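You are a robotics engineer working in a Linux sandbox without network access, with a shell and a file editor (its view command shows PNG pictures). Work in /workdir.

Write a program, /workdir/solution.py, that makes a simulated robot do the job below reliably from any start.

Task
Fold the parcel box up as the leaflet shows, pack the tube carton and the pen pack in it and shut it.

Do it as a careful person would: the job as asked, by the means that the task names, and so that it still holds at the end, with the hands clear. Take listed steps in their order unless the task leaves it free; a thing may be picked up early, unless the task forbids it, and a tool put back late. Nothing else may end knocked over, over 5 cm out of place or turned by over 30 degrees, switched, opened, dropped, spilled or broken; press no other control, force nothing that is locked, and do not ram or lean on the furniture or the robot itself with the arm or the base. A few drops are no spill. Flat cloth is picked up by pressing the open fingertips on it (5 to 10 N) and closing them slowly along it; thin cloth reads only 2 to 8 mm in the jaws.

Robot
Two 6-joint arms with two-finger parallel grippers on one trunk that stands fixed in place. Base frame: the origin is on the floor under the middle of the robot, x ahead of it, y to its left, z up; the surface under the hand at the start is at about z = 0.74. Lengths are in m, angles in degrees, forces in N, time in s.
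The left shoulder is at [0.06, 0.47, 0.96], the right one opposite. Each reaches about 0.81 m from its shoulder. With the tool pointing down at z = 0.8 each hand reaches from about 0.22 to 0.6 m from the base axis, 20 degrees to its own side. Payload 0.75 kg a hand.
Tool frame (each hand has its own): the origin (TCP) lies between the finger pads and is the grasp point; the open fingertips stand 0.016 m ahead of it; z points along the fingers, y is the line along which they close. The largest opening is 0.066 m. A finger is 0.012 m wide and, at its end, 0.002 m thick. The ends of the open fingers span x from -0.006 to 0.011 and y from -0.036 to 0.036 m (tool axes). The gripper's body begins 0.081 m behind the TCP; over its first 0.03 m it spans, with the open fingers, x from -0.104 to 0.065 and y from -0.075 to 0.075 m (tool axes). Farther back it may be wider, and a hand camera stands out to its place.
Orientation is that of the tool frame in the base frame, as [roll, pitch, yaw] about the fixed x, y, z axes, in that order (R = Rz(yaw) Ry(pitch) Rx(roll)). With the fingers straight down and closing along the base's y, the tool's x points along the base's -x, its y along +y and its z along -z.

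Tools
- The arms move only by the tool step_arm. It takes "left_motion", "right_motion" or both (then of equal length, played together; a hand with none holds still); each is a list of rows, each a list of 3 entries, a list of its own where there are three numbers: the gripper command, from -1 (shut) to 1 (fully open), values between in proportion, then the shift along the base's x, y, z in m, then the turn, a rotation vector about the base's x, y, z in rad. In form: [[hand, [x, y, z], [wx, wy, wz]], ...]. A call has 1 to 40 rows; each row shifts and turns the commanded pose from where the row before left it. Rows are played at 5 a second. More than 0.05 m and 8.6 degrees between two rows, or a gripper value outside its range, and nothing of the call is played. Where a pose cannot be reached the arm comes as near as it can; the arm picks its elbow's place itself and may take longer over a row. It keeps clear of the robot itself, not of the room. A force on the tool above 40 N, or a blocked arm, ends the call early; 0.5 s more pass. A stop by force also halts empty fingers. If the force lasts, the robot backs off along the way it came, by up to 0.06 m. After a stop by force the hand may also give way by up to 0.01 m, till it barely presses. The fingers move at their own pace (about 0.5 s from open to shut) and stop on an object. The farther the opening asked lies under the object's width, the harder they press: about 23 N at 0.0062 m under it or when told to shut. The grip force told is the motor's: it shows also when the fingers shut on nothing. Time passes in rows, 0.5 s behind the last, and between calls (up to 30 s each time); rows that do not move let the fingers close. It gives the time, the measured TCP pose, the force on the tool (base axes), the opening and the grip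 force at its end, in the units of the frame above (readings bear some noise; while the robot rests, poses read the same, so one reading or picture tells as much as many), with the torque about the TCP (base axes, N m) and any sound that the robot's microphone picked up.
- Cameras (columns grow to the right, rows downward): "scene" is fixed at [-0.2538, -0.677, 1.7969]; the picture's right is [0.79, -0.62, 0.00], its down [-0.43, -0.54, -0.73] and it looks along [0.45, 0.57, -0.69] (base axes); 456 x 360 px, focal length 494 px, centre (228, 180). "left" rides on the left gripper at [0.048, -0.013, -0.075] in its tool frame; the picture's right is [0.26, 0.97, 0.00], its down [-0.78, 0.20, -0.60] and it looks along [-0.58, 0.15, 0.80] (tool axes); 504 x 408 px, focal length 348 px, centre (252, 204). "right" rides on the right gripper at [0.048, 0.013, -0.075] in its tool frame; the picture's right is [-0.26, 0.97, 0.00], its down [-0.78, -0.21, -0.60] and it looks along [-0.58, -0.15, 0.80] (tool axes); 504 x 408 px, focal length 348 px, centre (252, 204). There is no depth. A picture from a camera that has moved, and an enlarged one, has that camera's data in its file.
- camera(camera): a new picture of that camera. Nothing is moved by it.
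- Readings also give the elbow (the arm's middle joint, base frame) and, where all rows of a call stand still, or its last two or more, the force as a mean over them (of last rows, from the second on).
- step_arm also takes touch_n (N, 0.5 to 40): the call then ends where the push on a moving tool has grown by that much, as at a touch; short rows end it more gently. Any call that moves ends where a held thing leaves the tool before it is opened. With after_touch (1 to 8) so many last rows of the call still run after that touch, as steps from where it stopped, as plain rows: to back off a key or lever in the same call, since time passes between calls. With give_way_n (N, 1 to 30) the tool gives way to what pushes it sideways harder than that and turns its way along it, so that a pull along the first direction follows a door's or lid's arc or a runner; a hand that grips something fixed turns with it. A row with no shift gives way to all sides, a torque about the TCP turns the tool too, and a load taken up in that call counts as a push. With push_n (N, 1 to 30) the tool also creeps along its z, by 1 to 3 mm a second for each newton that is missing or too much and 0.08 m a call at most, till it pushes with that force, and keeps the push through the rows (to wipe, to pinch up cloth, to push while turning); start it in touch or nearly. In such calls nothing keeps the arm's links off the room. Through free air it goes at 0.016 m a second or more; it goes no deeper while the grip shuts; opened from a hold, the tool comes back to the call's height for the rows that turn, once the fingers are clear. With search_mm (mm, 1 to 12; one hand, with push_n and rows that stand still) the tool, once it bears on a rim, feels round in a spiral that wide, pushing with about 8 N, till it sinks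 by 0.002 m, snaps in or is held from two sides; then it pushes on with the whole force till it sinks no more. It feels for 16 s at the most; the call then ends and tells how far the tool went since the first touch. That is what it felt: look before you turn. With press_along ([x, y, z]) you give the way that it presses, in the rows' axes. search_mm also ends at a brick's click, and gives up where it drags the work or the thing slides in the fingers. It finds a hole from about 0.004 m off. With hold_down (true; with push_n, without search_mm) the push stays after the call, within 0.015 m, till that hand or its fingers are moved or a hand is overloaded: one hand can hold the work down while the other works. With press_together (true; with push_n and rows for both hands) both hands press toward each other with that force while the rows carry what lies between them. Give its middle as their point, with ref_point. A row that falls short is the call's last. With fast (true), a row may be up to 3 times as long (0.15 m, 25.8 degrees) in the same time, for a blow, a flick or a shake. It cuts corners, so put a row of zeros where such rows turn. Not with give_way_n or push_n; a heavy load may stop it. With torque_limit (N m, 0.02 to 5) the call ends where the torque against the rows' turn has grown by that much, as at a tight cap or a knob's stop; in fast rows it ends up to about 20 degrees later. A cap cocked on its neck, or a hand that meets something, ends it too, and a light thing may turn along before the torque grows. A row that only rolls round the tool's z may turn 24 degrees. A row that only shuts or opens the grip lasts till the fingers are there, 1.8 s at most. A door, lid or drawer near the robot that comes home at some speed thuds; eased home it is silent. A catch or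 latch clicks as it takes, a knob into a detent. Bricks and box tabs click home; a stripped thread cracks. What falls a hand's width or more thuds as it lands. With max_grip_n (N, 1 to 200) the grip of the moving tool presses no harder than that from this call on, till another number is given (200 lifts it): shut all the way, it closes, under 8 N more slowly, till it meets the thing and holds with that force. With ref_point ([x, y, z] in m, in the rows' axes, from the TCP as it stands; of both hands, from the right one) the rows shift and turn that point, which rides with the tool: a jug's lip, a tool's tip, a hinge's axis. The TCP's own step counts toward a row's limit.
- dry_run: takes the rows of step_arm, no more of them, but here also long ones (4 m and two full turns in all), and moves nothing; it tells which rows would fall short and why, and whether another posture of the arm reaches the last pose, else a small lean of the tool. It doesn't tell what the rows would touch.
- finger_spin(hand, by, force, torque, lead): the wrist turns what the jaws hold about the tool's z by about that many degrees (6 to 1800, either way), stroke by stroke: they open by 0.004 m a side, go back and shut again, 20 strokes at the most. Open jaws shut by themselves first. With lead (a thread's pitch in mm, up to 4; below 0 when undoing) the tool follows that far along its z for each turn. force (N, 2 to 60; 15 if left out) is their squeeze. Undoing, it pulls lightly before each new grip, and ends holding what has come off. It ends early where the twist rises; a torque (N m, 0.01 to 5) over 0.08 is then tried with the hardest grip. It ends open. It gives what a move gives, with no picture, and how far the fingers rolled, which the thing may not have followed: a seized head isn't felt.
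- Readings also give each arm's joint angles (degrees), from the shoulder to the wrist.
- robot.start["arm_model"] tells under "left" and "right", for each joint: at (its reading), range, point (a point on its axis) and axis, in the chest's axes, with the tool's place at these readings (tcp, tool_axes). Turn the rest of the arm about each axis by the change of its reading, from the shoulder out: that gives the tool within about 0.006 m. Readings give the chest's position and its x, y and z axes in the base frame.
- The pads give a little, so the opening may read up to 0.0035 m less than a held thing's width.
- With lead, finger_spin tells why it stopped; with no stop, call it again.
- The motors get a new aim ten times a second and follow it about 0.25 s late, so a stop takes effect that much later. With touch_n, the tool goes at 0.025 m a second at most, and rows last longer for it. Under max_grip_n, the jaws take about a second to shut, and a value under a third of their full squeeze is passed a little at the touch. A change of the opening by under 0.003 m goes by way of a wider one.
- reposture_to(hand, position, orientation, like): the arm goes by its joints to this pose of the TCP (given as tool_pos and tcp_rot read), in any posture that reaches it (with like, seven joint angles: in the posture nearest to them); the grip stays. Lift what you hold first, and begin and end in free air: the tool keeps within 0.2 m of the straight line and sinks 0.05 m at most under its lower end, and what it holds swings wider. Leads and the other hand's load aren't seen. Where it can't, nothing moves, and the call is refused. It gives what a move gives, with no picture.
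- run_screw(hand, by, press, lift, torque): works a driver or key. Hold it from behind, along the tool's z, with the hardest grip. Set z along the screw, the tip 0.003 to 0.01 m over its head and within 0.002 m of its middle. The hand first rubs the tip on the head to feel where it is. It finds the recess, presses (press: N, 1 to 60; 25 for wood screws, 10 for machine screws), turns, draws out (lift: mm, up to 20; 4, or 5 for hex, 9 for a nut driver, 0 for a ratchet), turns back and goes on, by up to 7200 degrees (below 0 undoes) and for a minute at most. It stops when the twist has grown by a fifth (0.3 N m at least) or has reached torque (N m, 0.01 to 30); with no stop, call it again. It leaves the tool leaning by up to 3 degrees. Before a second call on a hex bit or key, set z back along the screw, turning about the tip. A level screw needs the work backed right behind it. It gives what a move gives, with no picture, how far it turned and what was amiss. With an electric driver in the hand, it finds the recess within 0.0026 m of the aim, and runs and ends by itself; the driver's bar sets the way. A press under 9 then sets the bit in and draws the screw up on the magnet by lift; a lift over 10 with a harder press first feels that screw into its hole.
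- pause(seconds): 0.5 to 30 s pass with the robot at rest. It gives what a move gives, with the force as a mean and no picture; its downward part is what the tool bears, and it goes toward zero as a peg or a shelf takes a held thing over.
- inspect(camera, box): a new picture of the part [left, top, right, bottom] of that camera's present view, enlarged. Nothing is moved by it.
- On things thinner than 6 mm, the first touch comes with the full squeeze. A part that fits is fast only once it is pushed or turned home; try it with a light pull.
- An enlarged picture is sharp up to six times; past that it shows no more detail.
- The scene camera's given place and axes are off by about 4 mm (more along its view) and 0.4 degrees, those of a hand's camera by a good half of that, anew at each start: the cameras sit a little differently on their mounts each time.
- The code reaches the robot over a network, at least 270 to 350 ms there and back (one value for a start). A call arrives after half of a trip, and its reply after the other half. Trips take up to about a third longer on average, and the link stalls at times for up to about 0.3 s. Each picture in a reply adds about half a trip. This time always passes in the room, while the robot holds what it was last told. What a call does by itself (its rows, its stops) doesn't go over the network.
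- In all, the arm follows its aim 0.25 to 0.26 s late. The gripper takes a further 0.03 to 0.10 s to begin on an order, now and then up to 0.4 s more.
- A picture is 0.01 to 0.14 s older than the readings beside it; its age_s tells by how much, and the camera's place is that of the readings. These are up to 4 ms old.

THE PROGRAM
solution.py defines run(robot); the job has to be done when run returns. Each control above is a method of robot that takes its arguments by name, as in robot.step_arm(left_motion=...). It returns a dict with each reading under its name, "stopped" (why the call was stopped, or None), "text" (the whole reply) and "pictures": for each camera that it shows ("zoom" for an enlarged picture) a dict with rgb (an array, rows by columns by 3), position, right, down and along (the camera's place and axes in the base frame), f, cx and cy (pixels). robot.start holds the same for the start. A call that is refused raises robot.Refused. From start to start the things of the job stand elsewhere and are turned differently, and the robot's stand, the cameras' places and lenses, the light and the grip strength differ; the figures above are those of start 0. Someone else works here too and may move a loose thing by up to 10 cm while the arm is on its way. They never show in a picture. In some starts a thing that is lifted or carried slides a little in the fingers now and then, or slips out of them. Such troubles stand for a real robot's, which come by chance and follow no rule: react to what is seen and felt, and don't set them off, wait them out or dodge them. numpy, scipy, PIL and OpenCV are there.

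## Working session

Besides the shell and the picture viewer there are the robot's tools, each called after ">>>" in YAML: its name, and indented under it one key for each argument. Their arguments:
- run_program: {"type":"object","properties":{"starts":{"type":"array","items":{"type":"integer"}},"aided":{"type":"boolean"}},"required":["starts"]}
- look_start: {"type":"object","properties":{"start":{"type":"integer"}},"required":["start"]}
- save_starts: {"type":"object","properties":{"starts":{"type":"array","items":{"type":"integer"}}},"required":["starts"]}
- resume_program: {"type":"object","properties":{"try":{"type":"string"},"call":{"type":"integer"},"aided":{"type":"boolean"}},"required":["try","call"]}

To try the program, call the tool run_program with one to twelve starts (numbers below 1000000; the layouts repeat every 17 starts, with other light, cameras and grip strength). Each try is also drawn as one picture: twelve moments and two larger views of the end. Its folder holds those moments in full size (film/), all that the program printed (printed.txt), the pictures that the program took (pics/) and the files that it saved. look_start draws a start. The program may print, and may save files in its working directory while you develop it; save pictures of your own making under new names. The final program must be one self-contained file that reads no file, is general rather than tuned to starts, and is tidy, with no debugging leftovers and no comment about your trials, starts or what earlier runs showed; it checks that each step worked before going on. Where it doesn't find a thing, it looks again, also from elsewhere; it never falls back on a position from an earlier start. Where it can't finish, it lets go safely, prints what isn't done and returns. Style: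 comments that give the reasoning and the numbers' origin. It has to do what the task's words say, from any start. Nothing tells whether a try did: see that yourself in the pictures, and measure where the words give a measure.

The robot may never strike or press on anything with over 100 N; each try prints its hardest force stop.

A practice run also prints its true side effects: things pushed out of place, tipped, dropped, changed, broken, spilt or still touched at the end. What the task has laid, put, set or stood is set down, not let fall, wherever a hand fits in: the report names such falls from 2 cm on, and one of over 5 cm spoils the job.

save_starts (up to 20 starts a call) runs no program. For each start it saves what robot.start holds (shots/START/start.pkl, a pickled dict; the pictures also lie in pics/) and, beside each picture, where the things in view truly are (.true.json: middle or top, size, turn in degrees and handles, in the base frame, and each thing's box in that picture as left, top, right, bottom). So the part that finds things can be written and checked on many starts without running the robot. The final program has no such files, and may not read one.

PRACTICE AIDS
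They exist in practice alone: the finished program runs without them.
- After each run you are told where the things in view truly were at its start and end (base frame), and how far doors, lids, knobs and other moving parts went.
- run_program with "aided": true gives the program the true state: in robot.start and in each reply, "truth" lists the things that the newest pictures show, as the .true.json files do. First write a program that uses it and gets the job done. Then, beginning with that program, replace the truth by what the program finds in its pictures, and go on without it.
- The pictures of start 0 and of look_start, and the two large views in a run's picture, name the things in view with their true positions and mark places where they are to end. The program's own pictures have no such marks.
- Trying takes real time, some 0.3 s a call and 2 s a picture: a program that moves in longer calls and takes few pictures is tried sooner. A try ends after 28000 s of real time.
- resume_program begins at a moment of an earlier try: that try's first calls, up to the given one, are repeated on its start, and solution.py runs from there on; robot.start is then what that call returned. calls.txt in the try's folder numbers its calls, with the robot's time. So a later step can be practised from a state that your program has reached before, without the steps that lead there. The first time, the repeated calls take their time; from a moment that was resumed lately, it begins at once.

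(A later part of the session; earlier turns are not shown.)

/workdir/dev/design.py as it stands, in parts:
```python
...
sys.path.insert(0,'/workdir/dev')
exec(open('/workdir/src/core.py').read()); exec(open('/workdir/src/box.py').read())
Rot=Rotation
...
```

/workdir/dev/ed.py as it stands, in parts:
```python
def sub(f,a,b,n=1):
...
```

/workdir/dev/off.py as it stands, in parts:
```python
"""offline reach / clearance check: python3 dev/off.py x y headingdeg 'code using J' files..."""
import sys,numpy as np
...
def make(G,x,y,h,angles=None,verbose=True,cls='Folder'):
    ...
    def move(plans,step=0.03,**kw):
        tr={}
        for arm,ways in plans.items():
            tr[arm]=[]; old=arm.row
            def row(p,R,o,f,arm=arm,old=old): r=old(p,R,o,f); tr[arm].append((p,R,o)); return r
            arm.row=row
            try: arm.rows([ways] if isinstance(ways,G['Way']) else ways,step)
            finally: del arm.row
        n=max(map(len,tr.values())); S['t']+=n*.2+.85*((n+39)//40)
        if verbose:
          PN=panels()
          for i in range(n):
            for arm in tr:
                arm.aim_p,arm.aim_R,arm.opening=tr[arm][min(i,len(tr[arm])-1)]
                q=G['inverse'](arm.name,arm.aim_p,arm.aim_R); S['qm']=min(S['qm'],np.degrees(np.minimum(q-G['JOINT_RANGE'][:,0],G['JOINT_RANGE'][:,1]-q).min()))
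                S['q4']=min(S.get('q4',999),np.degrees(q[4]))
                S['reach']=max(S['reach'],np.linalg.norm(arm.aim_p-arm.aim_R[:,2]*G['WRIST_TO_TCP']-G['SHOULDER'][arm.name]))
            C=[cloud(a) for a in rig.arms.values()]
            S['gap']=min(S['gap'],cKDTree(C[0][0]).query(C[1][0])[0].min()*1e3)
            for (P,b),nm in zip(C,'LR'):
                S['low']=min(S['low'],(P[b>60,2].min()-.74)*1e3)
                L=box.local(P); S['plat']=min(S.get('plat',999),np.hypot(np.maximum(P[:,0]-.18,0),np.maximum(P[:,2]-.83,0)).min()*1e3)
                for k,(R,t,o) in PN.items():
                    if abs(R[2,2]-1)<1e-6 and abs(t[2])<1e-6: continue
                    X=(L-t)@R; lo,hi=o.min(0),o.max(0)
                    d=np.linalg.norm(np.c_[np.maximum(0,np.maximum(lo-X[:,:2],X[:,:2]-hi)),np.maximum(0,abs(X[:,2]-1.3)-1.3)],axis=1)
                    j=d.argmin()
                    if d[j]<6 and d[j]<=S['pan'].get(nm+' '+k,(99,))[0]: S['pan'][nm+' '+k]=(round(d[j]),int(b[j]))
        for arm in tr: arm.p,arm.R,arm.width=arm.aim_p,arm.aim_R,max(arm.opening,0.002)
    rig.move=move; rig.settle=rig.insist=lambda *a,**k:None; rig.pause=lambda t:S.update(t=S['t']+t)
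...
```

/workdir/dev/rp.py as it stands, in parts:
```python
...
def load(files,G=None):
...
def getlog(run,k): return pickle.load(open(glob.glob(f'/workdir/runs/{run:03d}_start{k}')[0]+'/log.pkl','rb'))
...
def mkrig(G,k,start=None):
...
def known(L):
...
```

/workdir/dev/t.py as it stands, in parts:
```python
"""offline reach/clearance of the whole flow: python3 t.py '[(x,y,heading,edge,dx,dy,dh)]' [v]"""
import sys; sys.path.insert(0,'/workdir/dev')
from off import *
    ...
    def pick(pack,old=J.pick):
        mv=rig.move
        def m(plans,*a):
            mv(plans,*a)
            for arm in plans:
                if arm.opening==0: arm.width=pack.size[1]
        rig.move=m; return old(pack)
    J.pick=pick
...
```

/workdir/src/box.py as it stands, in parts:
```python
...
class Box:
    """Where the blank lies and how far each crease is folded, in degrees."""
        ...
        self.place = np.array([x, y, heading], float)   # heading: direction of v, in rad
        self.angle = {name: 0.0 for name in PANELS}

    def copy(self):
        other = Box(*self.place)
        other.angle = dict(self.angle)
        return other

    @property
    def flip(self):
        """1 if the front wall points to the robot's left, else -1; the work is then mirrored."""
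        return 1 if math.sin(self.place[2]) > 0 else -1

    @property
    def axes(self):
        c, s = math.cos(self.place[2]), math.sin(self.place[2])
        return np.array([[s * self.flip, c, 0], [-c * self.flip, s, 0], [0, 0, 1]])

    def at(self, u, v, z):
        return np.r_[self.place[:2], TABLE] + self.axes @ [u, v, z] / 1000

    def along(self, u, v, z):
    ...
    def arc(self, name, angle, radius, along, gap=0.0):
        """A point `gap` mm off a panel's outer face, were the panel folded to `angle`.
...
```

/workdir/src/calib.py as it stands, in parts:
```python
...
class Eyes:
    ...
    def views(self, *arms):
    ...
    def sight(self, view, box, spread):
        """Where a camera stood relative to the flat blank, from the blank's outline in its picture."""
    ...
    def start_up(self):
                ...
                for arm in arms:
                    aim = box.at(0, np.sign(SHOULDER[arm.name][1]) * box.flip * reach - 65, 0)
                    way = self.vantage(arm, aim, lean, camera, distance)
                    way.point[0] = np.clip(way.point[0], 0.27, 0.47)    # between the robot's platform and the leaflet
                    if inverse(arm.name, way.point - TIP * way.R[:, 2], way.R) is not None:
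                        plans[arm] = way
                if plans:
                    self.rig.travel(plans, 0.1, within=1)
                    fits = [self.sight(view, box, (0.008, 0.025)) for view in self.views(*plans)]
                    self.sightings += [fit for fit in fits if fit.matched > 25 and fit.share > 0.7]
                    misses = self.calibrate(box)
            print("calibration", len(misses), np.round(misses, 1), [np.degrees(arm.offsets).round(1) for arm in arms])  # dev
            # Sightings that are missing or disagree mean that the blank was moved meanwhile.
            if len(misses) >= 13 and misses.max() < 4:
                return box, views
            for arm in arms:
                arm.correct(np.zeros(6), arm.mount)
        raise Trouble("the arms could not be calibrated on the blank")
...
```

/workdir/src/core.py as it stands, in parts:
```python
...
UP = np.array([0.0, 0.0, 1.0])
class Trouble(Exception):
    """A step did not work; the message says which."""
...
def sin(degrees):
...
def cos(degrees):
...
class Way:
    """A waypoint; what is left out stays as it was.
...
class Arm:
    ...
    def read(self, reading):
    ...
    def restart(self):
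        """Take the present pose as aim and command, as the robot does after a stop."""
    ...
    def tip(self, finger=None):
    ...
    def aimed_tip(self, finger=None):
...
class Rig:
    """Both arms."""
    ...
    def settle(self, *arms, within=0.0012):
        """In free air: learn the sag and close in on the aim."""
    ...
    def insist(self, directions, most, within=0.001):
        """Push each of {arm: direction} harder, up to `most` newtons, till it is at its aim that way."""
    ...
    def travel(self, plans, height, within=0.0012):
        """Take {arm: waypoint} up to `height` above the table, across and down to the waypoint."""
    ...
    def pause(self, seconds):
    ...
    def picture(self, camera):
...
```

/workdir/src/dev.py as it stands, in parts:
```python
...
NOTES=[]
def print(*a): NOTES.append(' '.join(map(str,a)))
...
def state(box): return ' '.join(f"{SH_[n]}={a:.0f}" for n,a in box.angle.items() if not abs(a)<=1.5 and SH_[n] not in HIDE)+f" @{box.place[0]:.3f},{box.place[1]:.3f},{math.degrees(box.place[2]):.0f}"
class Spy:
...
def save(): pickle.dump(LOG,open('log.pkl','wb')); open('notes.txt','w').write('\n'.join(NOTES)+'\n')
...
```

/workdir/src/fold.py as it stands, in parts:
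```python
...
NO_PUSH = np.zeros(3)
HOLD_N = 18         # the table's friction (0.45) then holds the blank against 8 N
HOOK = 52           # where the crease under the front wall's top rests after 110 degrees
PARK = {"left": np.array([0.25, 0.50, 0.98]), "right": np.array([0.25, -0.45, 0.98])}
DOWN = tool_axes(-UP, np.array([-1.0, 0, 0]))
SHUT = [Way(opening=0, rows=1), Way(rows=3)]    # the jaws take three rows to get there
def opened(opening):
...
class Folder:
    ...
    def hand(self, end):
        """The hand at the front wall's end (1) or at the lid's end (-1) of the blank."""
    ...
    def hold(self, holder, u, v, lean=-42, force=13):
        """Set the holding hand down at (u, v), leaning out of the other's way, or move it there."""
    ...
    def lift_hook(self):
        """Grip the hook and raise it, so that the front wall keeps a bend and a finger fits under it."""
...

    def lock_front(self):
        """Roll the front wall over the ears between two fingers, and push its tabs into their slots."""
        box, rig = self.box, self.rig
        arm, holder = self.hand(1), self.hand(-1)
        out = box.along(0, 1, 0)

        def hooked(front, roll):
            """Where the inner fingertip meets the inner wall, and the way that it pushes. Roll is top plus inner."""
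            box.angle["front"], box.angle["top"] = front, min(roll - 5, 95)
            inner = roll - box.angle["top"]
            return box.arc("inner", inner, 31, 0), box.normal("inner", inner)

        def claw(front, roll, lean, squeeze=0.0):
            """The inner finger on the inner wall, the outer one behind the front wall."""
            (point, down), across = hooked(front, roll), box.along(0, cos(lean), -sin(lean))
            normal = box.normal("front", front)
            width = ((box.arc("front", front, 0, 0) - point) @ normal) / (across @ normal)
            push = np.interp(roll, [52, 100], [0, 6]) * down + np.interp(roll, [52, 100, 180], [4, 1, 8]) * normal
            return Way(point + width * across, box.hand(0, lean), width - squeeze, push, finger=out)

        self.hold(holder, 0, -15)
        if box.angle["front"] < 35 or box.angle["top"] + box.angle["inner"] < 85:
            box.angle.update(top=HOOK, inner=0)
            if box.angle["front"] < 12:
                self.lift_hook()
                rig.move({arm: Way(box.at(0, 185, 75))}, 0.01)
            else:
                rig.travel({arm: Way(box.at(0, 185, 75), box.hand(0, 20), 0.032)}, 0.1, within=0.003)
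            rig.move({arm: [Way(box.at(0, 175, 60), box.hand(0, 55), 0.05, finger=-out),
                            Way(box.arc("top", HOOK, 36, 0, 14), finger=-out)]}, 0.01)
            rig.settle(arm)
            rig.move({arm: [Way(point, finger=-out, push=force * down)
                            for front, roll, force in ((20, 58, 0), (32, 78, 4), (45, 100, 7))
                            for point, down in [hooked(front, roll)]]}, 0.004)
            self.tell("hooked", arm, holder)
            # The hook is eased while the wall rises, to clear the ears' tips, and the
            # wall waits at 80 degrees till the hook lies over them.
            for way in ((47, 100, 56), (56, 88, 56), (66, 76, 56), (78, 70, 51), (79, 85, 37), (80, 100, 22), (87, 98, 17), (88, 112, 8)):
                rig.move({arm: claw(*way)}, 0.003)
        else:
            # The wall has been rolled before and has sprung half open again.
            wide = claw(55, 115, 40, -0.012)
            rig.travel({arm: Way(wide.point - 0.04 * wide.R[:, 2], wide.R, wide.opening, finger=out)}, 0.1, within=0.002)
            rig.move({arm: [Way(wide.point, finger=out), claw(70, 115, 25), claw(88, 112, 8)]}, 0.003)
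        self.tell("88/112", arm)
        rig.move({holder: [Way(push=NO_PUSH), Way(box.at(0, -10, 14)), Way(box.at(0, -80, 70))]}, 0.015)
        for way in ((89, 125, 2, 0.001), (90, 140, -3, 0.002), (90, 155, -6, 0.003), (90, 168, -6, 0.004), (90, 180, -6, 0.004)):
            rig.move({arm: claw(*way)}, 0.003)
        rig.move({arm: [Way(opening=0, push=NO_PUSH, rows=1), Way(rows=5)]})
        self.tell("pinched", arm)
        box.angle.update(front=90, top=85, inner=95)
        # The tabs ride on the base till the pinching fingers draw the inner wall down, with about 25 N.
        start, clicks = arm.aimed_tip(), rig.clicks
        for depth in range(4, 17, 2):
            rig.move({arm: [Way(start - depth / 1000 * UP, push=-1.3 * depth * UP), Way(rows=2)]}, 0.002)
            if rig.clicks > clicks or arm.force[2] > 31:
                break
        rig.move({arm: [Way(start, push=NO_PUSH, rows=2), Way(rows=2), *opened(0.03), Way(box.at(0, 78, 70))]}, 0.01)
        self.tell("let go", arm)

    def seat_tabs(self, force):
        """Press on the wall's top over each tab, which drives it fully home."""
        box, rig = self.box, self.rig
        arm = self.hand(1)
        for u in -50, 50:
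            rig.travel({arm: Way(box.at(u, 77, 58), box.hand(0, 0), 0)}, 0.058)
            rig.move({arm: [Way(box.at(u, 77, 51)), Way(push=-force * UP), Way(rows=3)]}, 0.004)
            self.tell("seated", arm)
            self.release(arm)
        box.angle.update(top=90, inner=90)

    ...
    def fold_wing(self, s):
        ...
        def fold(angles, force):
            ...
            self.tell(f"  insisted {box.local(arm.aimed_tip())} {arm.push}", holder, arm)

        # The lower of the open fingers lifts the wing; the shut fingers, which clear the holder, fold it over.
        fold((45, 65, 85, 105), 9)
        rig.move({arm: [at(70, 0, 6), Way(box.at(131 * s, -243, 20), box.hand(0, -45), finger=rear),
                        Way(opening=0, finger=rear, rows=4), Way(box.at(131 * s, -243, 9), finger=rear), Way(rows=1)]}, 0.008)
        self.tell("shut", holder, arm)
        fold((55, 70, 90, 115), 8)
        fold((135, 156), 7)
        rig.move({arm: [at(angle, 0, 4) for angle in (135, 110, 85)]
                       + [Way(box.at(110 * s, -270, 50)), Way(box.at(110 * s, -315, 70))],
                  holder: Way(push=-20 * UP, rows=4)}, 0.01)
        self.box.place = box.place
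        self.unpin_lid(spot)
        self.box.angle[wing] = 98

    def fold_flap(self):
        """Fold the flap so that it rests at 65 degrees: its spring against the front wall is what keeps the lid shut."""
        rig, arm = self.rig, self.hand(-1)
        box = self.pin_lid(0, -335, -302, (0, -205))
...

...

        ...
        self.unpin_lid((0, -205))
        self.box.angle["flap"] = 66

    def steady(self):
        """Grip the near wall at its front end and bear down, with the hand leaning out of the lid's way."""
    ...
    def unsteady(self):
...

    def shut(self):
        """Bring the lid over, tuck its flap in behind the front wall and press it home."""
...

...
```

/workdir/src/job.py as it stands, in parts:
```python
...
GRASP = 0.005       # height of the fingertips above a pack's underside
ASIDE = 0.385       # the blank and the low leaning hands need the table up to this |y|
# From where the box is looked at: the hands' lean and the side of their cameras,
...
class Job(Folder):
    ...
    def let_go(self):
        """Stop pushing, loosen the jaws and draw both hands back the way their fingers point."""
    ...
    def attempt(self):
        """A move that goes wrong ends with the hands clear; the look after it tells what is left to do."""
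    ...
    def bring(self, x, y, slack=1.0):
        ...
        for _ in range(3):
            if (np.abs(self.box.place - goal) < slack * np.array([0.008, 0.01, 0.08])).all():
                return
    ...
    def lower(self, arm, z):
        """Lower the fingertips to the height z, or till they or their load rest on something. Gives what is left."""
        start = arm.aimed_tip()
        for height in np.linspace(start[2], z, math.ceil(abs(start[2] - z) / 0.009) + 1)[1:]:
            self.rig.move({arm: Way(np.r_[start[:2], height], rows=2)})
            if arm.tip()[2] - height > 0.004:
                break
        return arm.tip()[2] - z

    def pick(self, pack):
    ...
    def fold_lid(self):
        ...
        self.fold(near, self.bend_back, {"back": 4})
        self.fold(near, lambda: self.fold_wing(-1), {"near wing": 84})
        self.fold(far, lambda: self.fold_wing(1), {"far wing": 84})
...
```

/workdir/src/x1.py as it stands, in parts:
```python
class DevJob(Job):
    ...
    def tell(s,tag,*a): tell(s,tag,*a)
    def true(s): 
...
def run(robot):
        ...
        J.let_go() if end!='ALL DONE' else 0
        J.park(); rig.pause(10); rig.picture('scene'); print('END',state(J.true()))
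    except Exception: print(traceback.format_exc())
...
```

```bash
cd /workdir; cp -r src src_v65; cd dev; cat > e13.py <<'E'
from ed import sub
f='src/fold.py'
s=open('/workdir/'+f).read()
a=s.index('    def lock_front(self):'); b=s.index('    def seat_tabs(')
s=s[:a]+'''    def lock_front(self):
        """Roll the front wall over the ears between two fingers, and push its tabs into their slots."""
        box, rig = self.box, self.rig
        arm, holder = self.hand(1), self.hand(-1)
        out = box.along(0, 1, 0)

        def hooked(front, roll, radius=28):
            """Where the inner fingertip meets the inner wall, and the way that it pushes. Roll is top plus inner."""
            box.angle["front"], box.angle["top"] = front, min(roll - 5, 95)
            inner = roll - box.angle["top"]
            return box.arc("inner", inner, radius, 0), box.normal("inner", inner)

        def claw(front, roll, lean, radius, squeeze=0.0):
            """The inner finger on the inner wall, the outer one behind the front wall."""
            (point, down), across = hooked(front, roll, radius), box.along(0, cos(lean), -sin(lean))
            normal = box.normal("front", front)
            width = ((box.arc("front", front, 0, 0) - point) @ normal) / (across @ normal)
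            push = np.interp(roll, [52, 100], [0, 6]) * down + np.interp(roll, [52, 100, 180], [4, 1, 8]) * normal
            # Jaws that opened again on the way up would let the inner finger slide off the wall's end.
            return Way(point + width * across, box.hand(0, lean), 0.04 if lean > 30 else width - squeeze, push, finger=out)

        self.hold(holder, 0, -15)
        if box.angle["front"] < 12:
            self.lift_hook()
            rig.move({arm: Way(box.at(0, 185, 75))}, 0.01)
        else:
            rig.travel({arm: Way(box.at(0, 185, 75), box.hand(0, 20), 0.032)}, 0.1, within=0.003)
        # A wall that has been rolled before stands higher: the same path then meets it later.
        box.angle["front"] = 18
        rig.move({arm: [Way(box.at(0, 175, 60), box.hand(0, 55), 0.05, finger=-out),
                        Way(box.arc("top", HOOK, 36, 0, 14), finger=-out)]}, 0.01)
        rig.settle(arm)
        rig.move({arm: [Way(point, finger=-out, push=force * down)
                        for front, roll, force in ((20, 58, 0), (32, 78, 4), (45, 100, 7))
                        for point, down in [hooked(front, roll)]]}, 0.004)
        self.tell("hooked", arm, holder)
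        # The hook is eased while the wall rises, to clear the ears' tips, and the
        # wall waits at 80 degrees till the hook lies over them.
        for way in ((47, 100, 56, 28), (58, 86, 56, 28), (69, 75, 56, 27), (80, 69, 51, 27),
                    (80, 85, 37, 28), (81, 100, 22, 30), (87, 98, 17, 30), (88, 112, 8, 31)):
            rig.move({arm: claw(*way)}, 0.003)
        self.tell("88/112", arm)
        rig.move({holder: [Way(push=NO_PUSH), Way(box.at(0, -10, 14)), Way(box.at(0, -80, 70))]}, 0.015)
        # From 160 degrees on the tabs scrape over the base. The jaws force them over it from
        # as low as they can, where they have the longest lever.
        for way in ((89, 125, 4, 33, 0.001), (90, 140, 2, 36, 0.002), (90, 152, 2, 38, 0.003), (90, 160, 2, 38, 0.004)):
            rig.move({arm: claw(*way)}, 0.003)
        rig.move({arm: [claw(90, 180, 2, 36, 0.004), Way(opening=0, push=NO_PUSH, rows=1), Way(rows=5)]}, 0.003)
        self.tell("pinched", arm)
        if arm.width > 0.012:
            raise Trouble("the inner wall is stuck")
        box.angle.update(front=90, top=85, inner=95)
        # The tabs ride on the base till the pinching fingers draw the inner wall down, with about 25 N.
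        start, clicks = arm.aimed_tip(), rig.clicks
        for depth in range(4, 17, 2):
            rig.move({arm: [Way(start - depth / 1000 * UP, push=-1.3 * depth * UP), Way(rows=2)]}, 0.002)
            if rig.clicks > clicks or arm.force[2] > 31:
                break
        rig.move({arm: [Way(start, push=NO_PUSH, rows=2), Way(rows=2), *opened(0.03), Way(box.at(0, 78, 70))]}, 0.01)
        self.tell("let go", arm)

'''+s[b:]
a=s.index('    def shut(self):')
s=s[:a]+'''    def swing_lid(self):
        """Push the lid from behind till its flap hangs just over the front wall."""
        box, rig, arm = self.box, self.rig, self.hand(-1)
        back0, lid0 = box.angle["back"], box.angle["lid"]
        self.steady()

        def at(back, lid, lean=45, gap=0):
            box.angle.update(back=max(back, back0), lid=max(lid, lid0))
            return Way(box.arc("lid", box.angle["lid"], 100, 0, gap), box.hand(0, -lean), 0)

        near = at(0, 0, 72, 15)
        rig.travel({arm: Way(near.point - 0.09 * near.R[:, 2], near.R, 0)}, 0.1, within=0.003)
        rig.move({arm: [near, at(48, 16, 72), at(62, 20, 65), at(76, 22, 58), at(90, 26, 50), at(90, 38), at(90, 49)]}, 0.008)
        self.tell("49", arm, self.hand(1))
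        # From here on the push on the lid holds the box down, and the steadying hand is in the flap's way.
        self.unsteady()
        rig.move({arm: [at(90, 55), at(90, 64)]}, 0.005)

    def shut(self):
        """Bring the lid over, tuck its flap in behind the front wall and press it home."""
        box, rig = self.box, self.rig
        arm, tucker = self.hand(-1), self.hand(1)
        out, above = box.along(0, 1, 0), box.at(0, -20, 110)
        if box.covered:
            # The flap's edge has caught on the front wall.
            taken = np.clip(box.angle["back"] + box.angle["lid"] - 88, 71, 78)
            rig.travel({arm: Way(above, box.hand(0, -45), 0)}, 0.15, within=0.003)
        else:
            taken = 71
            self.swing_lid()

        def claw(lid, flap, gap=0.0, force=None):
            """The inner finger on the lid, the outer one on the flap."""
            box.angle.update(back=88, lid=lid)
            return Way(box.arc("flap", flap, 25, 0, gap), box.hand(0, 25), 0.038,
                       None if force is None else force * box.normal("flap", 100), finger=out)

        rig.travel({tucker: claw(54, FLAP, 4)}, 0.15, within=0.003)
        rig.move({tucker: [claw(taken, FLAP, 2), Way(rows=2)]}, 0.006)
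        rig.settle(tucker)
        self.tell("taken", arm, tucker)
        # The other hand is now free to back the box, which the push on the flap would slide away.
        rig.move({arm: [Way(above), Way(box.at(0, -105, 75)), Way(box.at(0, -98, 38))]}, 0.015)
        rig.settle(arm)
        rig.move({arm: [Way(box.at(0, -83, 38)), Way(rows=2)]}, 0.004)
        rig.move({tucker: [claw(taken - 1, 85, 0, 2), claw(taken, 105, 0, 3), Way(rows=2)], arm: Way(push=3 * out, rows=5)}, 0.003)
        rig.insist({arm: out, tucker: -out}, 8, within=0.0015)
        self.tell("flap in", arm, tucker)
        # At 80 degrees the flap's edge is only a few mm down behind the wall. So the hand first
        # rolls about its outer finger, just above the wall, and the inner one lowers the lid to 6
        # degrees from shut. Then the outer finger lets the flap go and passes outside the wall.
        rig.move({tucker: [claw(80, 105), Way(box.at(0, 75, 55), box.hand(0, 6), 0.046, finger=out, rows=8), Way(rows=2)]}, 0.003)
        self.tell("rolled", arm, tucker)
        rig.move({tucker: [Way(tucker.aimed_tip(-out), None, 0.062, NO_PUSH, finger=-out, rows=5), Way(rows=2)]})
        self.tell("eased", arm, tucker)
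        for z in 56, 52, 48:
            rig.move({tucker: [Way(box.at(0, 31, z), push=-4 * UP, finger=-out), Way(rows=2)]}, 0.003)
            if tucker.force[2] > 20:
                break
        rig.pause(8)
        self.tell("home", arm, tucker)
        rig.move({tucker: [Way(push=NO_PUSH), Way(box.at(0, 31, 90), finger=-out)]}, 0.008)
        self.tell("top off", arm, tucker)
        rig.move({arm: [Way(push=NO_PUSH), Way(box.at(0, -120, 50))]}, 0.008)
        self.tell("back off", arm, tucker)
        box.angle.update(back=88, lid=92, flap=87)
'''
open('/workdir/'+f,'w').write(s)
sub(f,'''HOOK = 52           # where the crease under the front wall's top rests after 110 degrees
''','''HOOK = 52           # where the crease under the front wall's top rests after 110 degrees
FLAP = 65           # where the lid's flap rests after 132 degrees
''')
sub(f,'''        self.box.angle["flap"] = 66''','''        self.box.angle["flap"] = FLAP''')
sub(f,'''        """Fold the flap so that it rests at 65 degrees: its spring against the front wall is what keeps the lid shut."""''','''        """Fold the flap so that it rests short of square: its spring against the front wall is what keeps the lid shut."""''')
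sub(f,'''        fold((135, 156), 7)
''','''        fold((135, 156), 7)
        if s < 0:
            rig.pause(4)    # the arm yields more toward this side and falls short, for which creep makes up
''')
sub('src/box.py','''    def at(self, u, v, z):''','''    @property
    def covered(self):
        """Whether the lid has come so far over that it is in the way of a hand at the front wall."""
        return self.angle["back"] + self.angle["lid"] > 125

    def at(self, u, v, z):''')
f='src/job.py'
sub(f,'''            if (np.abs(self.box.place - goal)''','''            if self.box.covered or (np.abs(self.box.place - goal)''')
sub(f,'''        start = arm.aimed_tip()
        for height in np.linspace(start[2], z, math.ceil(abs(start[2] - z) / 0.009) + 1)[1:]:
            self.rig.move({arm: Way(np.r_[start[:2], height], rows=2)})
            if arm.tip()[2] - height > 0.004:
                break
        return arm.tip()[2] - z
''','''        # A step of 9 mm against something gives about 9 N; friction alone reads up to 5 N.
        while arm.tip()[2] > z + 0.0015 and arm.force[2] < 7 and (arm.tip() - arm.aimed_tip())[2] < 0.012:
            self.rig.move({arm: Way(arm.aimed_tip() - min(arm.tip()[2] - z, 0.009) * UP, rows=2)})
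        return arm.tip()[2] - z
''')
sub(f,'{"near wing": 84}','{"near wing": 80}')
sub('src/calib.py','''                    fits = [self.sight(view, box, (0.008, 0.025)) for view in self.views(*plans)]
''','''                    # A camera may still be 7 degrees off in a new posture; mostly it is under 2.
                    fits = [max((self.sight(view, box, spread) for spread in ((0.008, 0.025), (0.02, 0.07))), key=lambda fit: fit.matched)
                            for view in self.views(*plans)]
''')
sub('src/x1.py',"""rig.picture('scene'); print('END',state(J.true()))""","""rig.picture('scene'); print('END',state(J.true()) if J.box else '')""")
sub('dev/off.py',"""                S['low']=min(""","""                lowp=P[P[:,2]<.767]
                if len(lowp): S['ylo']=min(S.get('ylo',9),lowp[:,1].min()); S['yhi']=max(S.get('yhi',-9),lowp[:,1].max())
                S['low']=min(""")
sub('dev/off.py',"""plat={S.pop('plat',999):.0f}\"""","""plat={S.pop('plat',999):.0f} y={S.pop('ylo',0):.3f}..{S.pop('yhi',0):.3f}\"""")
E
python3 e13.py; python3 t.py "[(.42,.05,85,.17,0,0,0),(.42,-.08,-95,.17,0,0,0)]" | cut -c1-260
```

```text
0.42 0.05 85 0.17 0 0 0
finding th       t=46 gap=605 low=69 reach=0.399 qm=38 q4=31 plat=93 y=-0.444..0.459 {}
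raising th       t=64 gap=95 low=70 reach=0.535 qm=18 q4=49 plat=155 y=-0.175..0.106 {}
raising th near side t=150 gap=18 low=24 reach=0.552 qm=9 q4=26 plat=22 y=-0.084..0.221 {'L near front ear': (0, 0), 'L near side': (0, 0)}
raising th       t=167 gap=45 low=62 reach=0.556 qm=15 q4=39 plat=112 y=-0.166..0.106 {}
raising th far side t=253 gap=21 low=24 reach=0.566 qm=11 q4=24 plat=84 y=-0.084..0.221 {'L far front ear': (0, 0), 'L far side': (0, 0)}
turning in       t=274 gap=53 low=62 reach=0.559 qm=23 q4=26 plat=85 y=-0.198..0.106 {}
turning in near fron t=335 gap=21 low=29 reach=0.542 qm=20 q4=28 plat=22 y=-0.063..0.156 {'L near front ear': (0, 0), 'L near side': (6, 24), 'L far front ear': (0, 0), 'L far side': (6, 24)}
turning in near back t=398 gap=24 low=29 reach=0.564 qm=12 q4=29 plat=22 y=-0.096..0.119 {'R near back ear': (0, 0), 'R near side': (3, 24), 'R far back ear': (0, 0), 'R far side': (3, 24)}
locking th top   t=448 gap=12 low=24 reach=0.567 qm=7 q4=31 plat=20 y=0.021..0.323 {'R near side': (0, 0)}
locking the front wall TROUBLE the inner wall is stuck
locking th front t=518 gap=16 low=13 reach=0.572 qm=11 q4=27 plat=114 y=-0.106..0.332 {'L inner': (0, 0), 'L front': (0, 0), 'L top': (0, 36)}
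folding th       t=550 gap=110 low=88 reach=0.513 qm=27 q4=38 plat=80 y=0.084..0.260 {'L front': (0, 4), 'L top': (0, 24), 'L inner': (0, 4), 'L near front ear': (5, 0), 'L far front ear': (5, 0)}
folding th back  t=592 gap=115 low=26 reach=0.496 qm=29 q4=41 plat=159 y=-0.242..0.260 {'L front': (0, 4), 'L top': (0, 24), 'L inner': (0, 4)}
folding th near wing t=639 gap=22 low=20 reach=0.526 qm=17 q4=29 plat=28 y=-0.207..-0.017 {'R near wing': (0, 0), 'L lid': (0, 4), 'R flap': (0, 36), 'R lid': (0, 0)}
folding th       t=657 gap=89 low=88 reach=0.549 qm=24 q4=36 plat=79 y=0.216..0.260 {'L front': (0, 4), 'L top': (0, 24), 'L inner': (0, 4), 'L far front ear': (0, 8)}
folding th far wing t=700 gap=13 low=20 reach=0.541 qm=15 q4=38 plat=149 y=-0.207..-0.017 {'R far wing': (0, 0), 'L lid': (0, 4), 'R flap': (0, 36), 'R lid': (0, 0)}
folding th flap  t=736 gap=28 low=25 reach=0.563 qm=18 q4=35 plat=114 y=-0.268..-0.020 {'L lid': (0, 4), 'R flap': (0, 0), 'R lid': (0, 0)}
folding th       t=756 gap=76 low=88 reach=0.545 qm=24 q4=40 plat=116 y=0.096..0.260 {'L front': (0, 0), 'L top': (0, 24), 'L inner': (0, 4)}
folding th back  t=793 gap=75 low=27 reach=0.521 qm=26 q4=32 plat=42 y=-0.321..-0.217 {'L top': (3, 44), 'L inner': (4, 44), 'L near side': (0, 0), 'R lid': (0, 16), 'R flap': (0, 32)}
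packing          t=834 gap=326 low=69 reach=0.585 qm=8 q4=33 plat=90 y=-0.454..0.031 {}
packing          t=873 gap=256 low=69 reach=0.585 qm=16 q4=33 plat=140 y=0.019..0.461 {'L top': (5, 40), 'L inner': (4, 40)}
shutting t back,lid t=951 gap=29 low=42 reach=0.562 qm=26 q4=32 plat=42 y=0.000..0.000 {'L top': (3, 44), 'L inner': (4, 44), 'L near side': (0, 0), 'R lid': (0, 20), 'L flap': (0, 0), 'L lid': (0, 4), 'R back': (0, 0)}
park             t=964 gap=126 low=91 reach=0.516 qm=38 q4=37 plat=151 y=0.000..0.000 {}
0.42 -0.08 -95 0.17 0 0 0
finding th       t=46 gap=605 low=69 reach=0.399 qm=38 q4=31 plat=93 y=-0.444..0.459 {}
raising th       t=65 gap=95 low=70 reach=0.512 qm=22 q4=50 plat=159 y=-0.126..0.166 {}
raising th near side t=151 gap=18 low=24 reach=0.552 qm=9 q4=26 plat=22 y=-0.221..0.084 {'R near front ear': (0, 0), 'R near side': (0, 0)}
raising th       t=168 gap=45 low=62 reach=0.556 qm=15 q4=39 plat=112 y=-0.106..0.166 {}
raising th far side t=254 gap=21 low=24 reach=0.566 qm=11 q4=24 plat=84 y=-0.221..0.084 {'R far front ear': (0, 0), 'R far side': (0, 0)}
turning in       t=275 gap=53 low=62 reach=0.559 qm=23 q4=26 plat=85 y=-0.106..0.198 {}
turning in near fron t=336 gap=21 low=29 reach=0.542 qm=20 q4=28 plat=22 y=-0.156..0.063 {'R near front ear': (0, 0), 'R near side': (6, 24), 'R far front ear': (0, 0), 'R far side': (6, 24)}
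turning in near back t=399 gap=24 low=29 reach=0.564 qm=12 q4=29 plat=22 y=-0.119..0.096 {'L near back ear': (0, 0), 'L near side': (3, 24), 'L far back ear': (0, 0), 'L far side': (3, 24)}
locking th top   t=448 gap=12 low=24 reach=0.567 qm=7 q4=31 plat=20 y=-0.323..-0.021 {'L near side': (0, 0)}
locking the front wall TROUBLE the inner wall is stuck
locking th front t=518 gap=16 low=13 reach=0.572 qm=11 q4=27 plat=114 y=-0.332..0.106 {'R inner': (0, 4), 'R front': (0, 4), 'R top': (0, 36)}
folding th       t=550 gap=110 low=88 reach=0.513 qm=27 q4=38 plat=80 y=-0.260..-0.084 {'R front': (0, 4), 'R top': (0, 24), 'R inner': (0, 4), 'R near front ear': (5, 0), 'R far front ear': (5, 0)}
folding th back  t=592 gap=115 low=26 reach=0.497 qm=29 q4=41 plat=159 y=-0.260..0.242 {'R front': (0, 4), 'R top': (0, 24), 'R inner': (0, 4)}
folding th near wing t=640 gap=22 low=20 reach=0.526 qm=17 q4=29 plat=28 y=0.017..0.207 {'L near wing': (0, 0), 'R lid': (0, 0), 'L flap': (0, 36), 'L lid': (0, 0)}
folding th       t=658 gap=89 low=88 reach=0.549 qm=24 q4=36 plat=79 y=-0.260..-0.216 {'R front': (0, 4), 'R top': (0, 24), 'R inner': (0, 4), 'R far front ear': (0, 8)}
folding th far wing t=700 gap=13 low=20 reach=0.541 qm=15 q4=38 plat=149 y=0.017..0.207 {'L far wing': (0, 0), 'R lid': (0, 0), 'L flap': (0, 36), 'L lid': (0, 0)}
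folding th flap  t=736 gap=28 low=25 reach=0.563 qm=18 q4=35 plat=114 y=0.020..0.268 {'R lid': (0, 0), 'L flap': (0, 0), 'L lid': (0, 0)}
folding th       t=756 gap=76 low=88 reach=0.545 qm=24 q4=40 plat=116 y=-0.260..-0.096 {'R front': (0, 4), 'R top': (0, 24), 'R inner': (0, 4)}
folding th back  t=794 gap=75 low=27 reach=0.521 qm=26 q4=32 plat=42 y=0.217..0.321 {'R top': (3, 44), 'R inner': (4, 44), 'R near side': (0, 0), 'L lid': (0, 16), 'L flap': (0, 32)}
packing          t=834 gap=319 low=69 reach=0.585 qm=6 q4=33 plat=90 y=-0.046..0.461 {}
packing          t=873 gap=286 low=69 reach=0.585 qm=15 q4=33 plat=140 y=-0.454..-0.034 {'R top': (5, 40), 'R inner': (4, 40)}
shutting t back,lid t=951 gap=29 low=42 reach=0.557 qm=26 q4=32 plat=42 y=0.000..0.000 {'R top': (3, 44), 'R inner': (4, 44), 'R near side': (0, 0), 'L lid': (0, 20), 'R flap': (0, 0), 'R lid': (0, 4), 'L back': (0, 0)}
park             t=965 gap=126 low=91 reach=0.516 qm=38 q4=37 plat=151 y=0.000..0.000 {}
```

```bash
cd /workdir/dev; cat > k4.py <<'E'
# force vs lag in the lowering steps
from rp import *
G=load(['core','box','sight','calib','fold','job','dev'])
np.set_printoptions(precision=1,suppress=True,linewidth=220)
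for k in map(int,sys.argv[2].split(',')):
    L=getlog(int(sys.argv[1]),k); N=open(f'/workdir/runs/{int(sys.argv[1]):03d}_start{k}/notes.txt').read().splitlines()
    ns=[(int(l.split()[0]),l.split()[1]) for l in N if len(l.split())>1 and l.split()[1] in('picked','carried')]
    E={e['n']:e for e in L if 'n' in e}; rig=mkrig(G,k%17)
    cal=[e for e in L if e['call']=='look'][0]['cal']
    for n,c in cal.items(): rig.arms[n].offsets,rig.arms[n].mount=c[:2]
    for n,tag in ns:
        e=E[n]; nm=min(('left','right'),key=lambda a:e['read'][a+'_tool_pos'][2]); a=rig.arms[nm]; out=[]
        for i in range(n-6,n+1):
            if E[i]['call']!='step_arm': continue
            a.read(E[i]['read']); out.append(f"{(a.tip()[2]-.74)*1e3:.0f}/{a.force[2]:.1f}")
        print(k,tag,nm[0],*out)
E
python3 k4.py 65 2,4,5,7,8,10,15
```

```text
2 picked l 33/-1.4 26/1.8 18/1.2 11/0.8 4/2.1 3/10.2
2 carried l 11/0.8 4/2.1 3/10.2 18/0.6 19/-2.8 12/0.8 5/0.6
2 picked r 31/-1.7 24/0.5 18/0.6 12/1.1 4/1.5 4/5.0
2 carried r 4/1.5 4/5.0 19/0.7 19/-1.0 20/-3.1 12/0.6 5/1.0
2 picked r 31/0.7 25/0.8 18/0.5 11/1.7 4/1.1 4/4.1
2 carried r 4/4.1 54/0.0 53/-1.4 59/-1.7 61/-2.0 56/-0.4 53/0.2
2 picked r 32/-1.7 26/1.0 19/2.1 13/1.5 6/1.0 5/5.7
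2 carried r 60/-1.8 61/-1.7 54/0.2 50/0.8 40/-0.2 33/0.5 28/0.9
2 picked l 31/-1.0 25/1.3 19/1.1 11/1.3 5/1.9 4/2.9
2 carried l 57/0.4 49/0.8 42/1.1 34/0.9 25/0.4 17/0.7 12/6.0
4 picked r 31/-1.5 25/2.0 18/1.4 11/1.8 5/1.0 4/5.0
4 carried r 11/1.8 5/1.0 4/5.0 22/-2.2 19/-0.4 13/1.3 6/1.0
4 picked r 32/0.2 25/0.6 19/1.6 12/0.8 4/1.7 3/3.9
4 carried r 4/1.7 3/3.9 55/0.4 55/-1.8 58/-1.4 65/-1.9 59/0.0
4 picked r 32/0.0 26/1.1 19/1.5 13/1.1 6/0.8 5/10.1
4 carried r 5/10.1 55/-0.2 53/-2.2 59/-3.4 64/-2.0 56/1.4 51/0.2
4 picked r 32/-1.2 25/1.5 18/1.1 12/0.4 5/2.1 3/2.7
4 carried r 5/2.1 3/2.7 55/0.0 54/-1.1 60/-2.4 67/-0.9 60/0.3
4 picked r 31/0.4 25/1.3 20/1.2 12/1.3 4/-0.1 3/1.4
4 carried r 3/1.4 55/-0.3 53/-1.5 59/-1.8 62/-2.5 56/0.7 51/0.5
5 picked l 31/0.3 26/1.2 18/0.5 11/1.9 5/2.1 4/3.7
5 carried l 11/1.9 5/2.1 4/3.7 25/-2.2 20/1.4 13/1.0 5/0.9
5 picked r 32/2.0 27/2.2 19/0.9 12/1.2 5/0.3 3/3.2
5 carried r 5/0.3 3/3.2 22/-3.5 19/1.5 19/0.5 12/0.0 6/0.5
5 picked r 31/1.1 24/1.6 17/2.1 10/1.9 3/0.9 3/3.5
5 carried r 52/-0.1 55/-1.5 60/-2.0 60/-1.9 57/0.8 50/0.8 43/0.6
5 picked r 31/-1.0 26/1.0 18/1.2 11/2.3 5/0.9 5/2.0
5 carried r 5/2.0 53/0.5 53/-2.0 59/-0.8 61/0.1 55/0.6 52/0.7
5 picked r 32/1.0 25/1.0 18/1.0 11/1.5 4/1.0 3/2.6
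5 carried r 3/2.6 54/-1.1 52/-1.5 59/-2.1 60/-1.6 56/0.6 51/1.0
5 picked r 31/0.9 25/2.2 18/1.5 11/0.7 4/1.4 4/4.6
5 carried r 48/0.3 43/1.1 35/1.0 27/0.5 20/1.7 12/1.4 7/5.0
5 picked l 32/1.6 25/1.2 18/1.3 10/1.1 4/1.4 3/4.6
5 carried l 57/0.7 50/0.3 41/0.3 33/1.0 25/0.9 18/0.8 10/0.7
7 picked l 31/0.1 25/0.5 18/0.7 10/1.5 3/0.8 3/3.1
7 carried l 3/0.8 3/3.1 18/-0.8 18/1.0 19/0.1 13/1.2 6/1.3
7 picked r 32/1.4 25/1.5 18/0.5 11/0.5 5/1.8 4/3.2
7 carried r 18/0.5 11/0.5 5/1.8 4/3.2 21/-0.9 13/0.1 6/0.8
7 picked r 32/-0.6 25/1.5 18/0.4 11/2.1 5/1.1 4/3.9
7 carried r 11/2.1 5/1.1 4/3.9 204/0.7 54/0.6 60/-0.1 61/0.2
7 picked r 32/0.5 25/0.5 19/2.1 11/1.6 3/1.5 3/4.9
7 carried r 3/4.9 52/-0.2 53/-3.0 60/-2.5 64/-0.7 58/-0.3 51/0.8
7 picked r 32/1.1 25/0.9 17/1.2 11/0.4 5/1.6 5/3.1
7 carried r 51/-0.5 57/-2.7 57/-1.5 63/-1.4 54/-0.9 49/0.8 44/0.4
7 picked r 32/-1.1 26/1.2 19/1.4 11/1.0 5/1.0 5/5.1
7 carried r 54/-2.2 61/-2.5 60/-1.8 54/-0.2 50/1.2 42/0.3 36/0.4
8 picked r 32/-1.4 24/1.0 17/0.6 10/1.7 4/1.7 3/6.1
8 carried r 10/1.7 4/1.7 3/6.1 20/-2.8 20/-0.3 13/1.2 7/-0.3
8 picked r 32/1.6 26/1.7 18/1.4 11/1.8 4/1.3 3/3.8
8 carried r 52/0.3 46/-1.0 42/0.7 33/1.2 27/0.8 18/0.3 10/1.2
8 picked l 32/1.9 24/0.9 17/1.0 9/1.4 1/1.8 1/4.1
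8 carried l 56/0.5 50/0.3 41/0.7 33/0.8 25/0.7 18/1.2 8/0.5
10 picked r 32/0.7 26/0.6 19/1.5 13/1.3 5/1.2 5/5.9
10 carried r 13/1.3 5/1.2 5/5.9 21/-2.6 21/-1.1 12/1.3 5/1.7
10 picked r 32/1.2 25/1.5 18/2.1 12/1.1 5/0.9 3/2.0
10 carried r 3/2.0 53/0.3 53/-1.5 60/-1.9 50/0.3 47/0.4 44/1.9
10 picked r 31/-1.2 26/1.0 20/1.0 12/1.2 6/2.6 5/3.4
10 carried r 52/1.1 48/0.0 41/0.2 33/1.9 26/0.5 17/1.2 9/4.4
10 picked l 31/-0.1 25/1.8 18/1.2 11/1.0 5/1.9 5/7.0
10 carried l 53/0.7 45/0.5 37/1.3 29/0.5 21/1.6 13/1.4 8/6.0
15 picked l 32/1.2 25/1.5 19/1.6 11/2.1 4/1.6 4/1.0
15 carried l 11/2.1 4/1.6 4/1.0 20/0.9 19/0.1 13/0.1 5/1.1
15 picked r 33/0.6 25/0.8 18/1.4 11/1.8 5/1.0 4/10.8
15 carried r 11/1.8 5/1.0 4/10.8 19/0.6 20/1.1 12/1.5 9/19.3
15 picked l 33/-2.4 25/0.6 19/1.2 11/1.2 4/2.0 4/6.2
15 carried l 4/6.2 55/0.5 54/-2.2 59/-1.0 64/-1.1 55/1.0 51/0.6
15 picked l 30/0.9 23/0.9 16/0.3 9/1.2 2/1.6 1/5.2
15 carried l 52/-0.4 55/-2.0 56/-2.0 62/-1.7 54/0.4 49/0.1 44/0.2
15 picked l 32/0.7 25/0.9 17/1.1 11/0.8 4/1.1 4/4.9
15 carried l 4/4.9 52/0.4 55/-3.1 58/-3.0 62/-2.3 58/0.0 51/-0.1
15 picked l 32/-1.2 23/2.7 16/1.8 10/1.5 4/1.8 4/9.4
15 carried l 4/9.4 54/-1.0 54/-1.3 58/-1.4 60/-2.8 53/0.1 51/0.4
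```

```bash
cd /workdir/dev; cat > mkres.py <<'E'
"""python3 mkres.py RUN start:call ... -> /workdir/res.pkl ; prints the call to resume from (last step_arm at or before)"""
from rp import *
import os
G=load(['core','box','sight','calib','fold','job','dev'])
R=pickle.load(open('/workdir/res.pkl','rb')) if os.path.exists('/workdir/res.pkl') else {}
run=int(sys.argv[1])
for a in sys.argv[2:]:
    k,n=map(int,a.split(':')); L=getlog(run,k)
    i=max(j for j,e in enumerate(L) if e['call']=='step_arm' and e['n']<=n); e=L[i]
    lk=next(x for x in L[i:] if x['call']=='look')
    cam={}
    for x in L:
        if 'pic' in x and x['cam'] in('left','right') and x['cam'] not in cam:
            arm=G['Arm'](x['cam'],dict(x['read'],pictures={x['cam']:x['pic']})); cam[x['cam']]=(arm.camera_p,arm.camera_R)
    K=known(L[:i+3])
    R[run,k,e['n']]=dict(read=e['read'],cmd=e['cmd'],look=lk,cam=cam,known=K)
    print(run,k,e['n'],e['read']['time'],lk['tag'],{G['SH_'][a]:round(b) for a,b in lk['fit'][1].items()})
pickle.dump(R,open('/workdir/res.pkl','wb'))
E
cat > ../src/x2.py <<'E'
def resume(robot):
    R=pickle.load(open('/workdir/res.pkl','rb')); s=robot.start
    key=min(R,key=lambda k:sum(np.abs(np.array(R[k]['read'][n])-s[n]).sum() for n in('left_tool_pos','right_tool_pos'))*100+abs(R[k]['read']['time']-s['time'])*.01)
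    r=R[key]; print('resume',key,r['read']['time'],s['time'])
    spy=Spy(robot); rig=Rig(spy); spy.rig=rig; J=DevJob(rig); KNOWN.update(r['known'])
    for n,a in rig.arms.items():
        a.offsets,a.mount,a.grey=r['look']['cal'][n]; a.camera_p,a.camera_R=r['cam'][n]; a.read(s); a.restart(); a.sent_p,a.sent_R,a.drag,_=r['cmd'][n]
    J.eyes.edge=r['look']['edge']; J.box=Box(*r['look']['fit'][0]); J.box.angle=dict(r['look']['fit'][1])
    for p in J.packs: t=KNOWN[p.name]; p.centre=np.array(t['centre'][:2]); p.yaw=math.radians(t['yaw'])
    return J
def run(robot):
    J=resume(robot); rig=J.rig; end='ALL DONE'; J.stage='resumed'
    try: test(J)
    except Exception as e: print(traceback.format_exc()); end=f'FAILED: {e}'; J.let_go()
    save(); builtins.print(end,'|',NOTES[-1][-200:])
E
cat > ../src/y1.py <<'E'
def test(J):
    place=J.place(0.36, 0.028, 0.07); clicks=J.rig.clicks
    J.fold(place, J.lock_front, {"front": 83}, [("front", "top", "inner")])
    for force in 14, 22, 28:
        with J.attempt(): J.seat_tabs(force)
        if J.rig.clicks >= clicks + 2: break
E
cat > e14.py <<'E'
from ed import sub
sub('dev/t.py',"rig.move=m; return old(pack)","rig.move=m; arm=old(pack); rig.move=mv; J.held=pack; return arm")
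sub('dev/off.py',"arm.aim_p,arm.aim_R,max(arm.opening,0.002)","arm.aim_p,arm.aim_R,max(arm.opening,0.002) if arm.opening>0 or arm.width<.0351 or arm.width not in(.04,.055) else arm.width")
sub('src/fold.py','''        if arm.width > 0.012:
            raise Trouble("the inner wall is stuck")
''','''        if arm.width > 0.012:
            # Rocking the hand lets the inner finger's friction lift the wall off the base.
            rig.move({arm: [Way(R=box.hand(0, lean), rows=5) for lean in (12, -3, 12, 2)]})
            self.tell("rocked", arm)
        if arm.width > 0.012:
            raise Trouble("the inner wall is stuck")
''')
sub('src/job.py','ASIDE = 0.385 ','ASIDE = 0.365 ')
sub('src/job.py','''friction alone reads up to 5 N.
        while arm.tip()[2] > z + 0.0015 and arm.force[2] < 7''','''friction alone reads up to 3 N.
        while arm.tip()[2] > z + 0.0015 and arm.force[2] < 5.5''')
E
python3 e14.py; python3 t.py "[(.42,.05,85,.17,0,0,0)]" t | cut -c1-260 | sed -n '/top   /,/back  /p;/packing/,$p'; python3 mkres.py 65 0:253 12:247 5:246 9:251 11:240; cd ..; ./mk2.sh core box sight calib fold job dev x1 x2 y1
```

```text
locking th top   t=447 gap=21 low=24 reach=0.557 qm=7 q4=32 plat=114 y=0.022..0.214 {}
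     hook up     t=474 gap=36 low=24 reach=0.572 qm=11 q4=27 plat=114 y=-0.106..0.214 {'L inner': (0, 0)}
     hooked      t=487 gap=58 low=13 reach=0.450 qm=33 q4=35 plat=114 y=-0.106..0.332 {'L inner': (0, 0)}
     88/112      t=498 gap=23 low=24 reach=0.459 qm=33 q4=30 plat=114 y=-0.106..0.246 {'L inner': (0, 8), 'L front': (0, 0), 'L top': (3, 12)}
     pinched     t=509 gap=16 low=24 reach=0.474 qm=24 q4=27 plat=114 y=-0.106..0.120 {'L front': (0, 0), 'L top': (0, 36), 'L inner': (0, 32)}
     let go      t=524 gap=86 low=57 reach=0.471 qm=27 q4=47 plat=114 y=0.084..0.133 {'L front': (0, 0), 'L top': (0, 36), 'L inner': (0, 8)}
locking th front t=524 gap=999 low=999 reach=0.000 qm=999 q4=999 plat=999 y=0.000..0.000 {}
     seated      t=540 gap=89 low=113 reach=0.505 qm=38 q4=33 plat=80 y=0.000..0.000 {'L front': (5, 0), 'L top': (3, 0), 'L inner': (4, 0), 'L near front ear': (5, 0)}
     seated      t=546 gap=261 low=115 reach=0.509 qm=27 q4=53 plat=80 y=0.000..0.000 {'L front': (5, 0), 'L top': (3, 0), 'L inner': (4, 0), 'L near front ear': (5, 0), 'L far front ear': (5, 0)}
folding th       t=557 gap=256 low=88 reach=0.513 qm=27 q4=46 plat=116 y=0.084..0.260 {'L front': (0, 4), 'L top': (0, 24), 'L inner': (0, 4), 'L far front ear': (5, 0)}
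     bent        t=594 gap=115 low=26 reach=0.496 qm=29 q4=41 plat=159 y=-0.242..0.260 {'L front': (0, 4), 'L top': (0, 24), 'L inner': (0, 4)}
folding th back  t=599 gap=117 low=37 reach=0.466 qm=29 q4=43 plat=159 y=-0.215..0.134 {}
packing          t=840 gap=385 low=72 reach=0.577 qm=8 q4=71 plat=144 y=-0.033..0.031 {}
     in box 1.0  t=846 gap=256 low=158 reach=0.585 qm=16 q4=69 plat=168 y=0.000..0.000 {}
     picked tub  t=863 gap=348 low=69 reach=0.420 qm=44 q4=33 plat=140 y=0.354..0.441 {}
     carried tu  t=877 gap=390 low=72 reach=0.532 qm=19 q4=37 plat=144 y=0.050..0.068 {}
packing          t=880 gap=392 low=72 reach=0.531 qm=19 q4=61 plat=144 y=0.019..0.099 {'L top': (5, 40), 'L inner': (4, 40)}
     in box 1.0  t=886 gap=319 low=158 reach=0.562 qm=27 q4=69 plat=167 y=0.000..0.000 {}
     49          t=910 gap=78 low=42 reach=0.484 qm=26 q4=32 plat=42 y=0.000..0.000 {'L top': (3, 44), 'L inner': (4, 44), 'L near side': (0, 0), 'R lid': (0, 0)}
     taken       t=926 gap=29 low=42 reach=0.493 qm=26 q4=34 plat=42 y=0.000..0.000 {'L top': (3, 44), 'L inner': (4, 44), 'L near side': (0, 0), 'R lid': (0, 20), 'L flap': (2, 0), 'L lid': (5, 0)}
     flap in     t=934 gap=43 low=49 reach=0.487 qm=29 q4=34 plat=144 y=0.000..0.000 {'L lid': (2, 0), 'L flap': (0, 16), 'R back': (0, 0), 'R lid': (2, 8)}
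     rolled      t=939 gap=79 low=49 reach=0.488 qm=31 q4=38 plat=144 y=0.000..0.000 {'L lid': (0, 12), 'L flap': (0, 12), 'R back': (0, 0), 'R lid': (2, 8)}
     eased       t=941 gap=80 low=49 reach=0.487 qm=32 q4=54 plat=144 y=0.000..0.000 {'L lid': (0, 12), 'L flap': (0, 0), 'R back': (0, 0), 'R lid': (2, 8)}
     home        t=954 gap=88 low=49 reach=0.481 qm=31 q4=52 plat=144 y=0.000..0.000 {'L lid': (0, 20), 'L flap': (3, 0), 'R back': (0, 0), 'R lid': (2, 8)}
     top off     t=956 gap=88 low=49 reach=0.485 qm=31 q4=52 plat=144 y=0.000..0.000 {'L lid': (0, 4), 'L flap': (3, 0), 'R back': (0, 0), 'R lid': (2, 8)}
     back off    t=958 gap=93 low=49 reach=0.430 qm=30 q4=34 plat=144 y=0.000..0.000 {'R back': (0, 0), 'R lid': (2, 8)}
shutting t back,lid t=958 gap=999 low=999 reach=0.000 qm=999 q4=999 plat=999 y=0.000..0.000 {}
park             t=971 gap=126 low=91 reach=0.516 qm=38 q4=37 plat=151 y=0.000..0.000 {}Traceback (most recent call last):
  File "/workdir/dev/mkres.py", line 17, in <module>
    print(run,k,e['n'],e['read']['time'],lk['tag'],{G['SH_'][a]:round(b) for a,b in lk['fit'][1].items()})
                                                    ~~~~~~~~^^^
KeyError: 'base'
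```

```bash
cd /workdir/dev; sed -i "s/for a,b in lk\['fit'\]\[1\].items()}/for a,b in lk['fit'][1].items() if a!='base'}/" mkres.py; python3 mkres.py 65 0:253 12:247 5:246 9:251 11:240
```

```text
65 0 251 698.1 locking the front wall {'FW': 0, 'WT': 58, 'IW': 0, 'BW': 0, 'LID': 0, 'FL': 0, 'FS': 83, 'FFE': 82, 'FBE': 83, 'FaW': 0, 'NS': 86, 'NFE': 80, 'NBE': 83, 'NW': 0}
65 12 245 669.2 locking the front wall {'FW': 0, 'WT': 53, 'IW': 0, 'BW': 0, 'LID': 0, 'FL': 0, 'FS': 82, 'FFE': 85, 'FBE': 83, 'FaW': 0, 'NS': 84, 'NFE': 83, 'NBE': 83, 'NW': 0}
65 5 244 668.0 locking the front wall {'FW': 0, 'WT': 54, 'IW': 0, 'BW': 0, 'LID': 0, 'FL': 0, 'FS': 83, 'FFE': 84, 'FBE': 83, 'FaW': 0, 'NS': 85, 'NFE': 83, 'NBE': 83, 'NW': 0}
65 9 249 673.7 locking the front wall {'FW': 0, 'WT': 53, 'IW': 0, 'BW': 0, 'LID': 0, 'FL': 0, 'FS': 82, 'FFE': 82, 'FBE': 83, 'FaW': 0, 'NS': 82, 'NFE': 80, 'NBE': 83, 'NW': 0}
65 11 238 647.4 locking the front wall {'FW': 0, 'WT': 52, 'IW': 0, 'BW': 0, 'LID': 0, 'FL': 0, 'FS': 81, 'FFE': 84, 'FBE': 83, 'FaW': 0, 'NS': 84, 'NFE': 83, 'NBE': 83, 'NW': 0}
```

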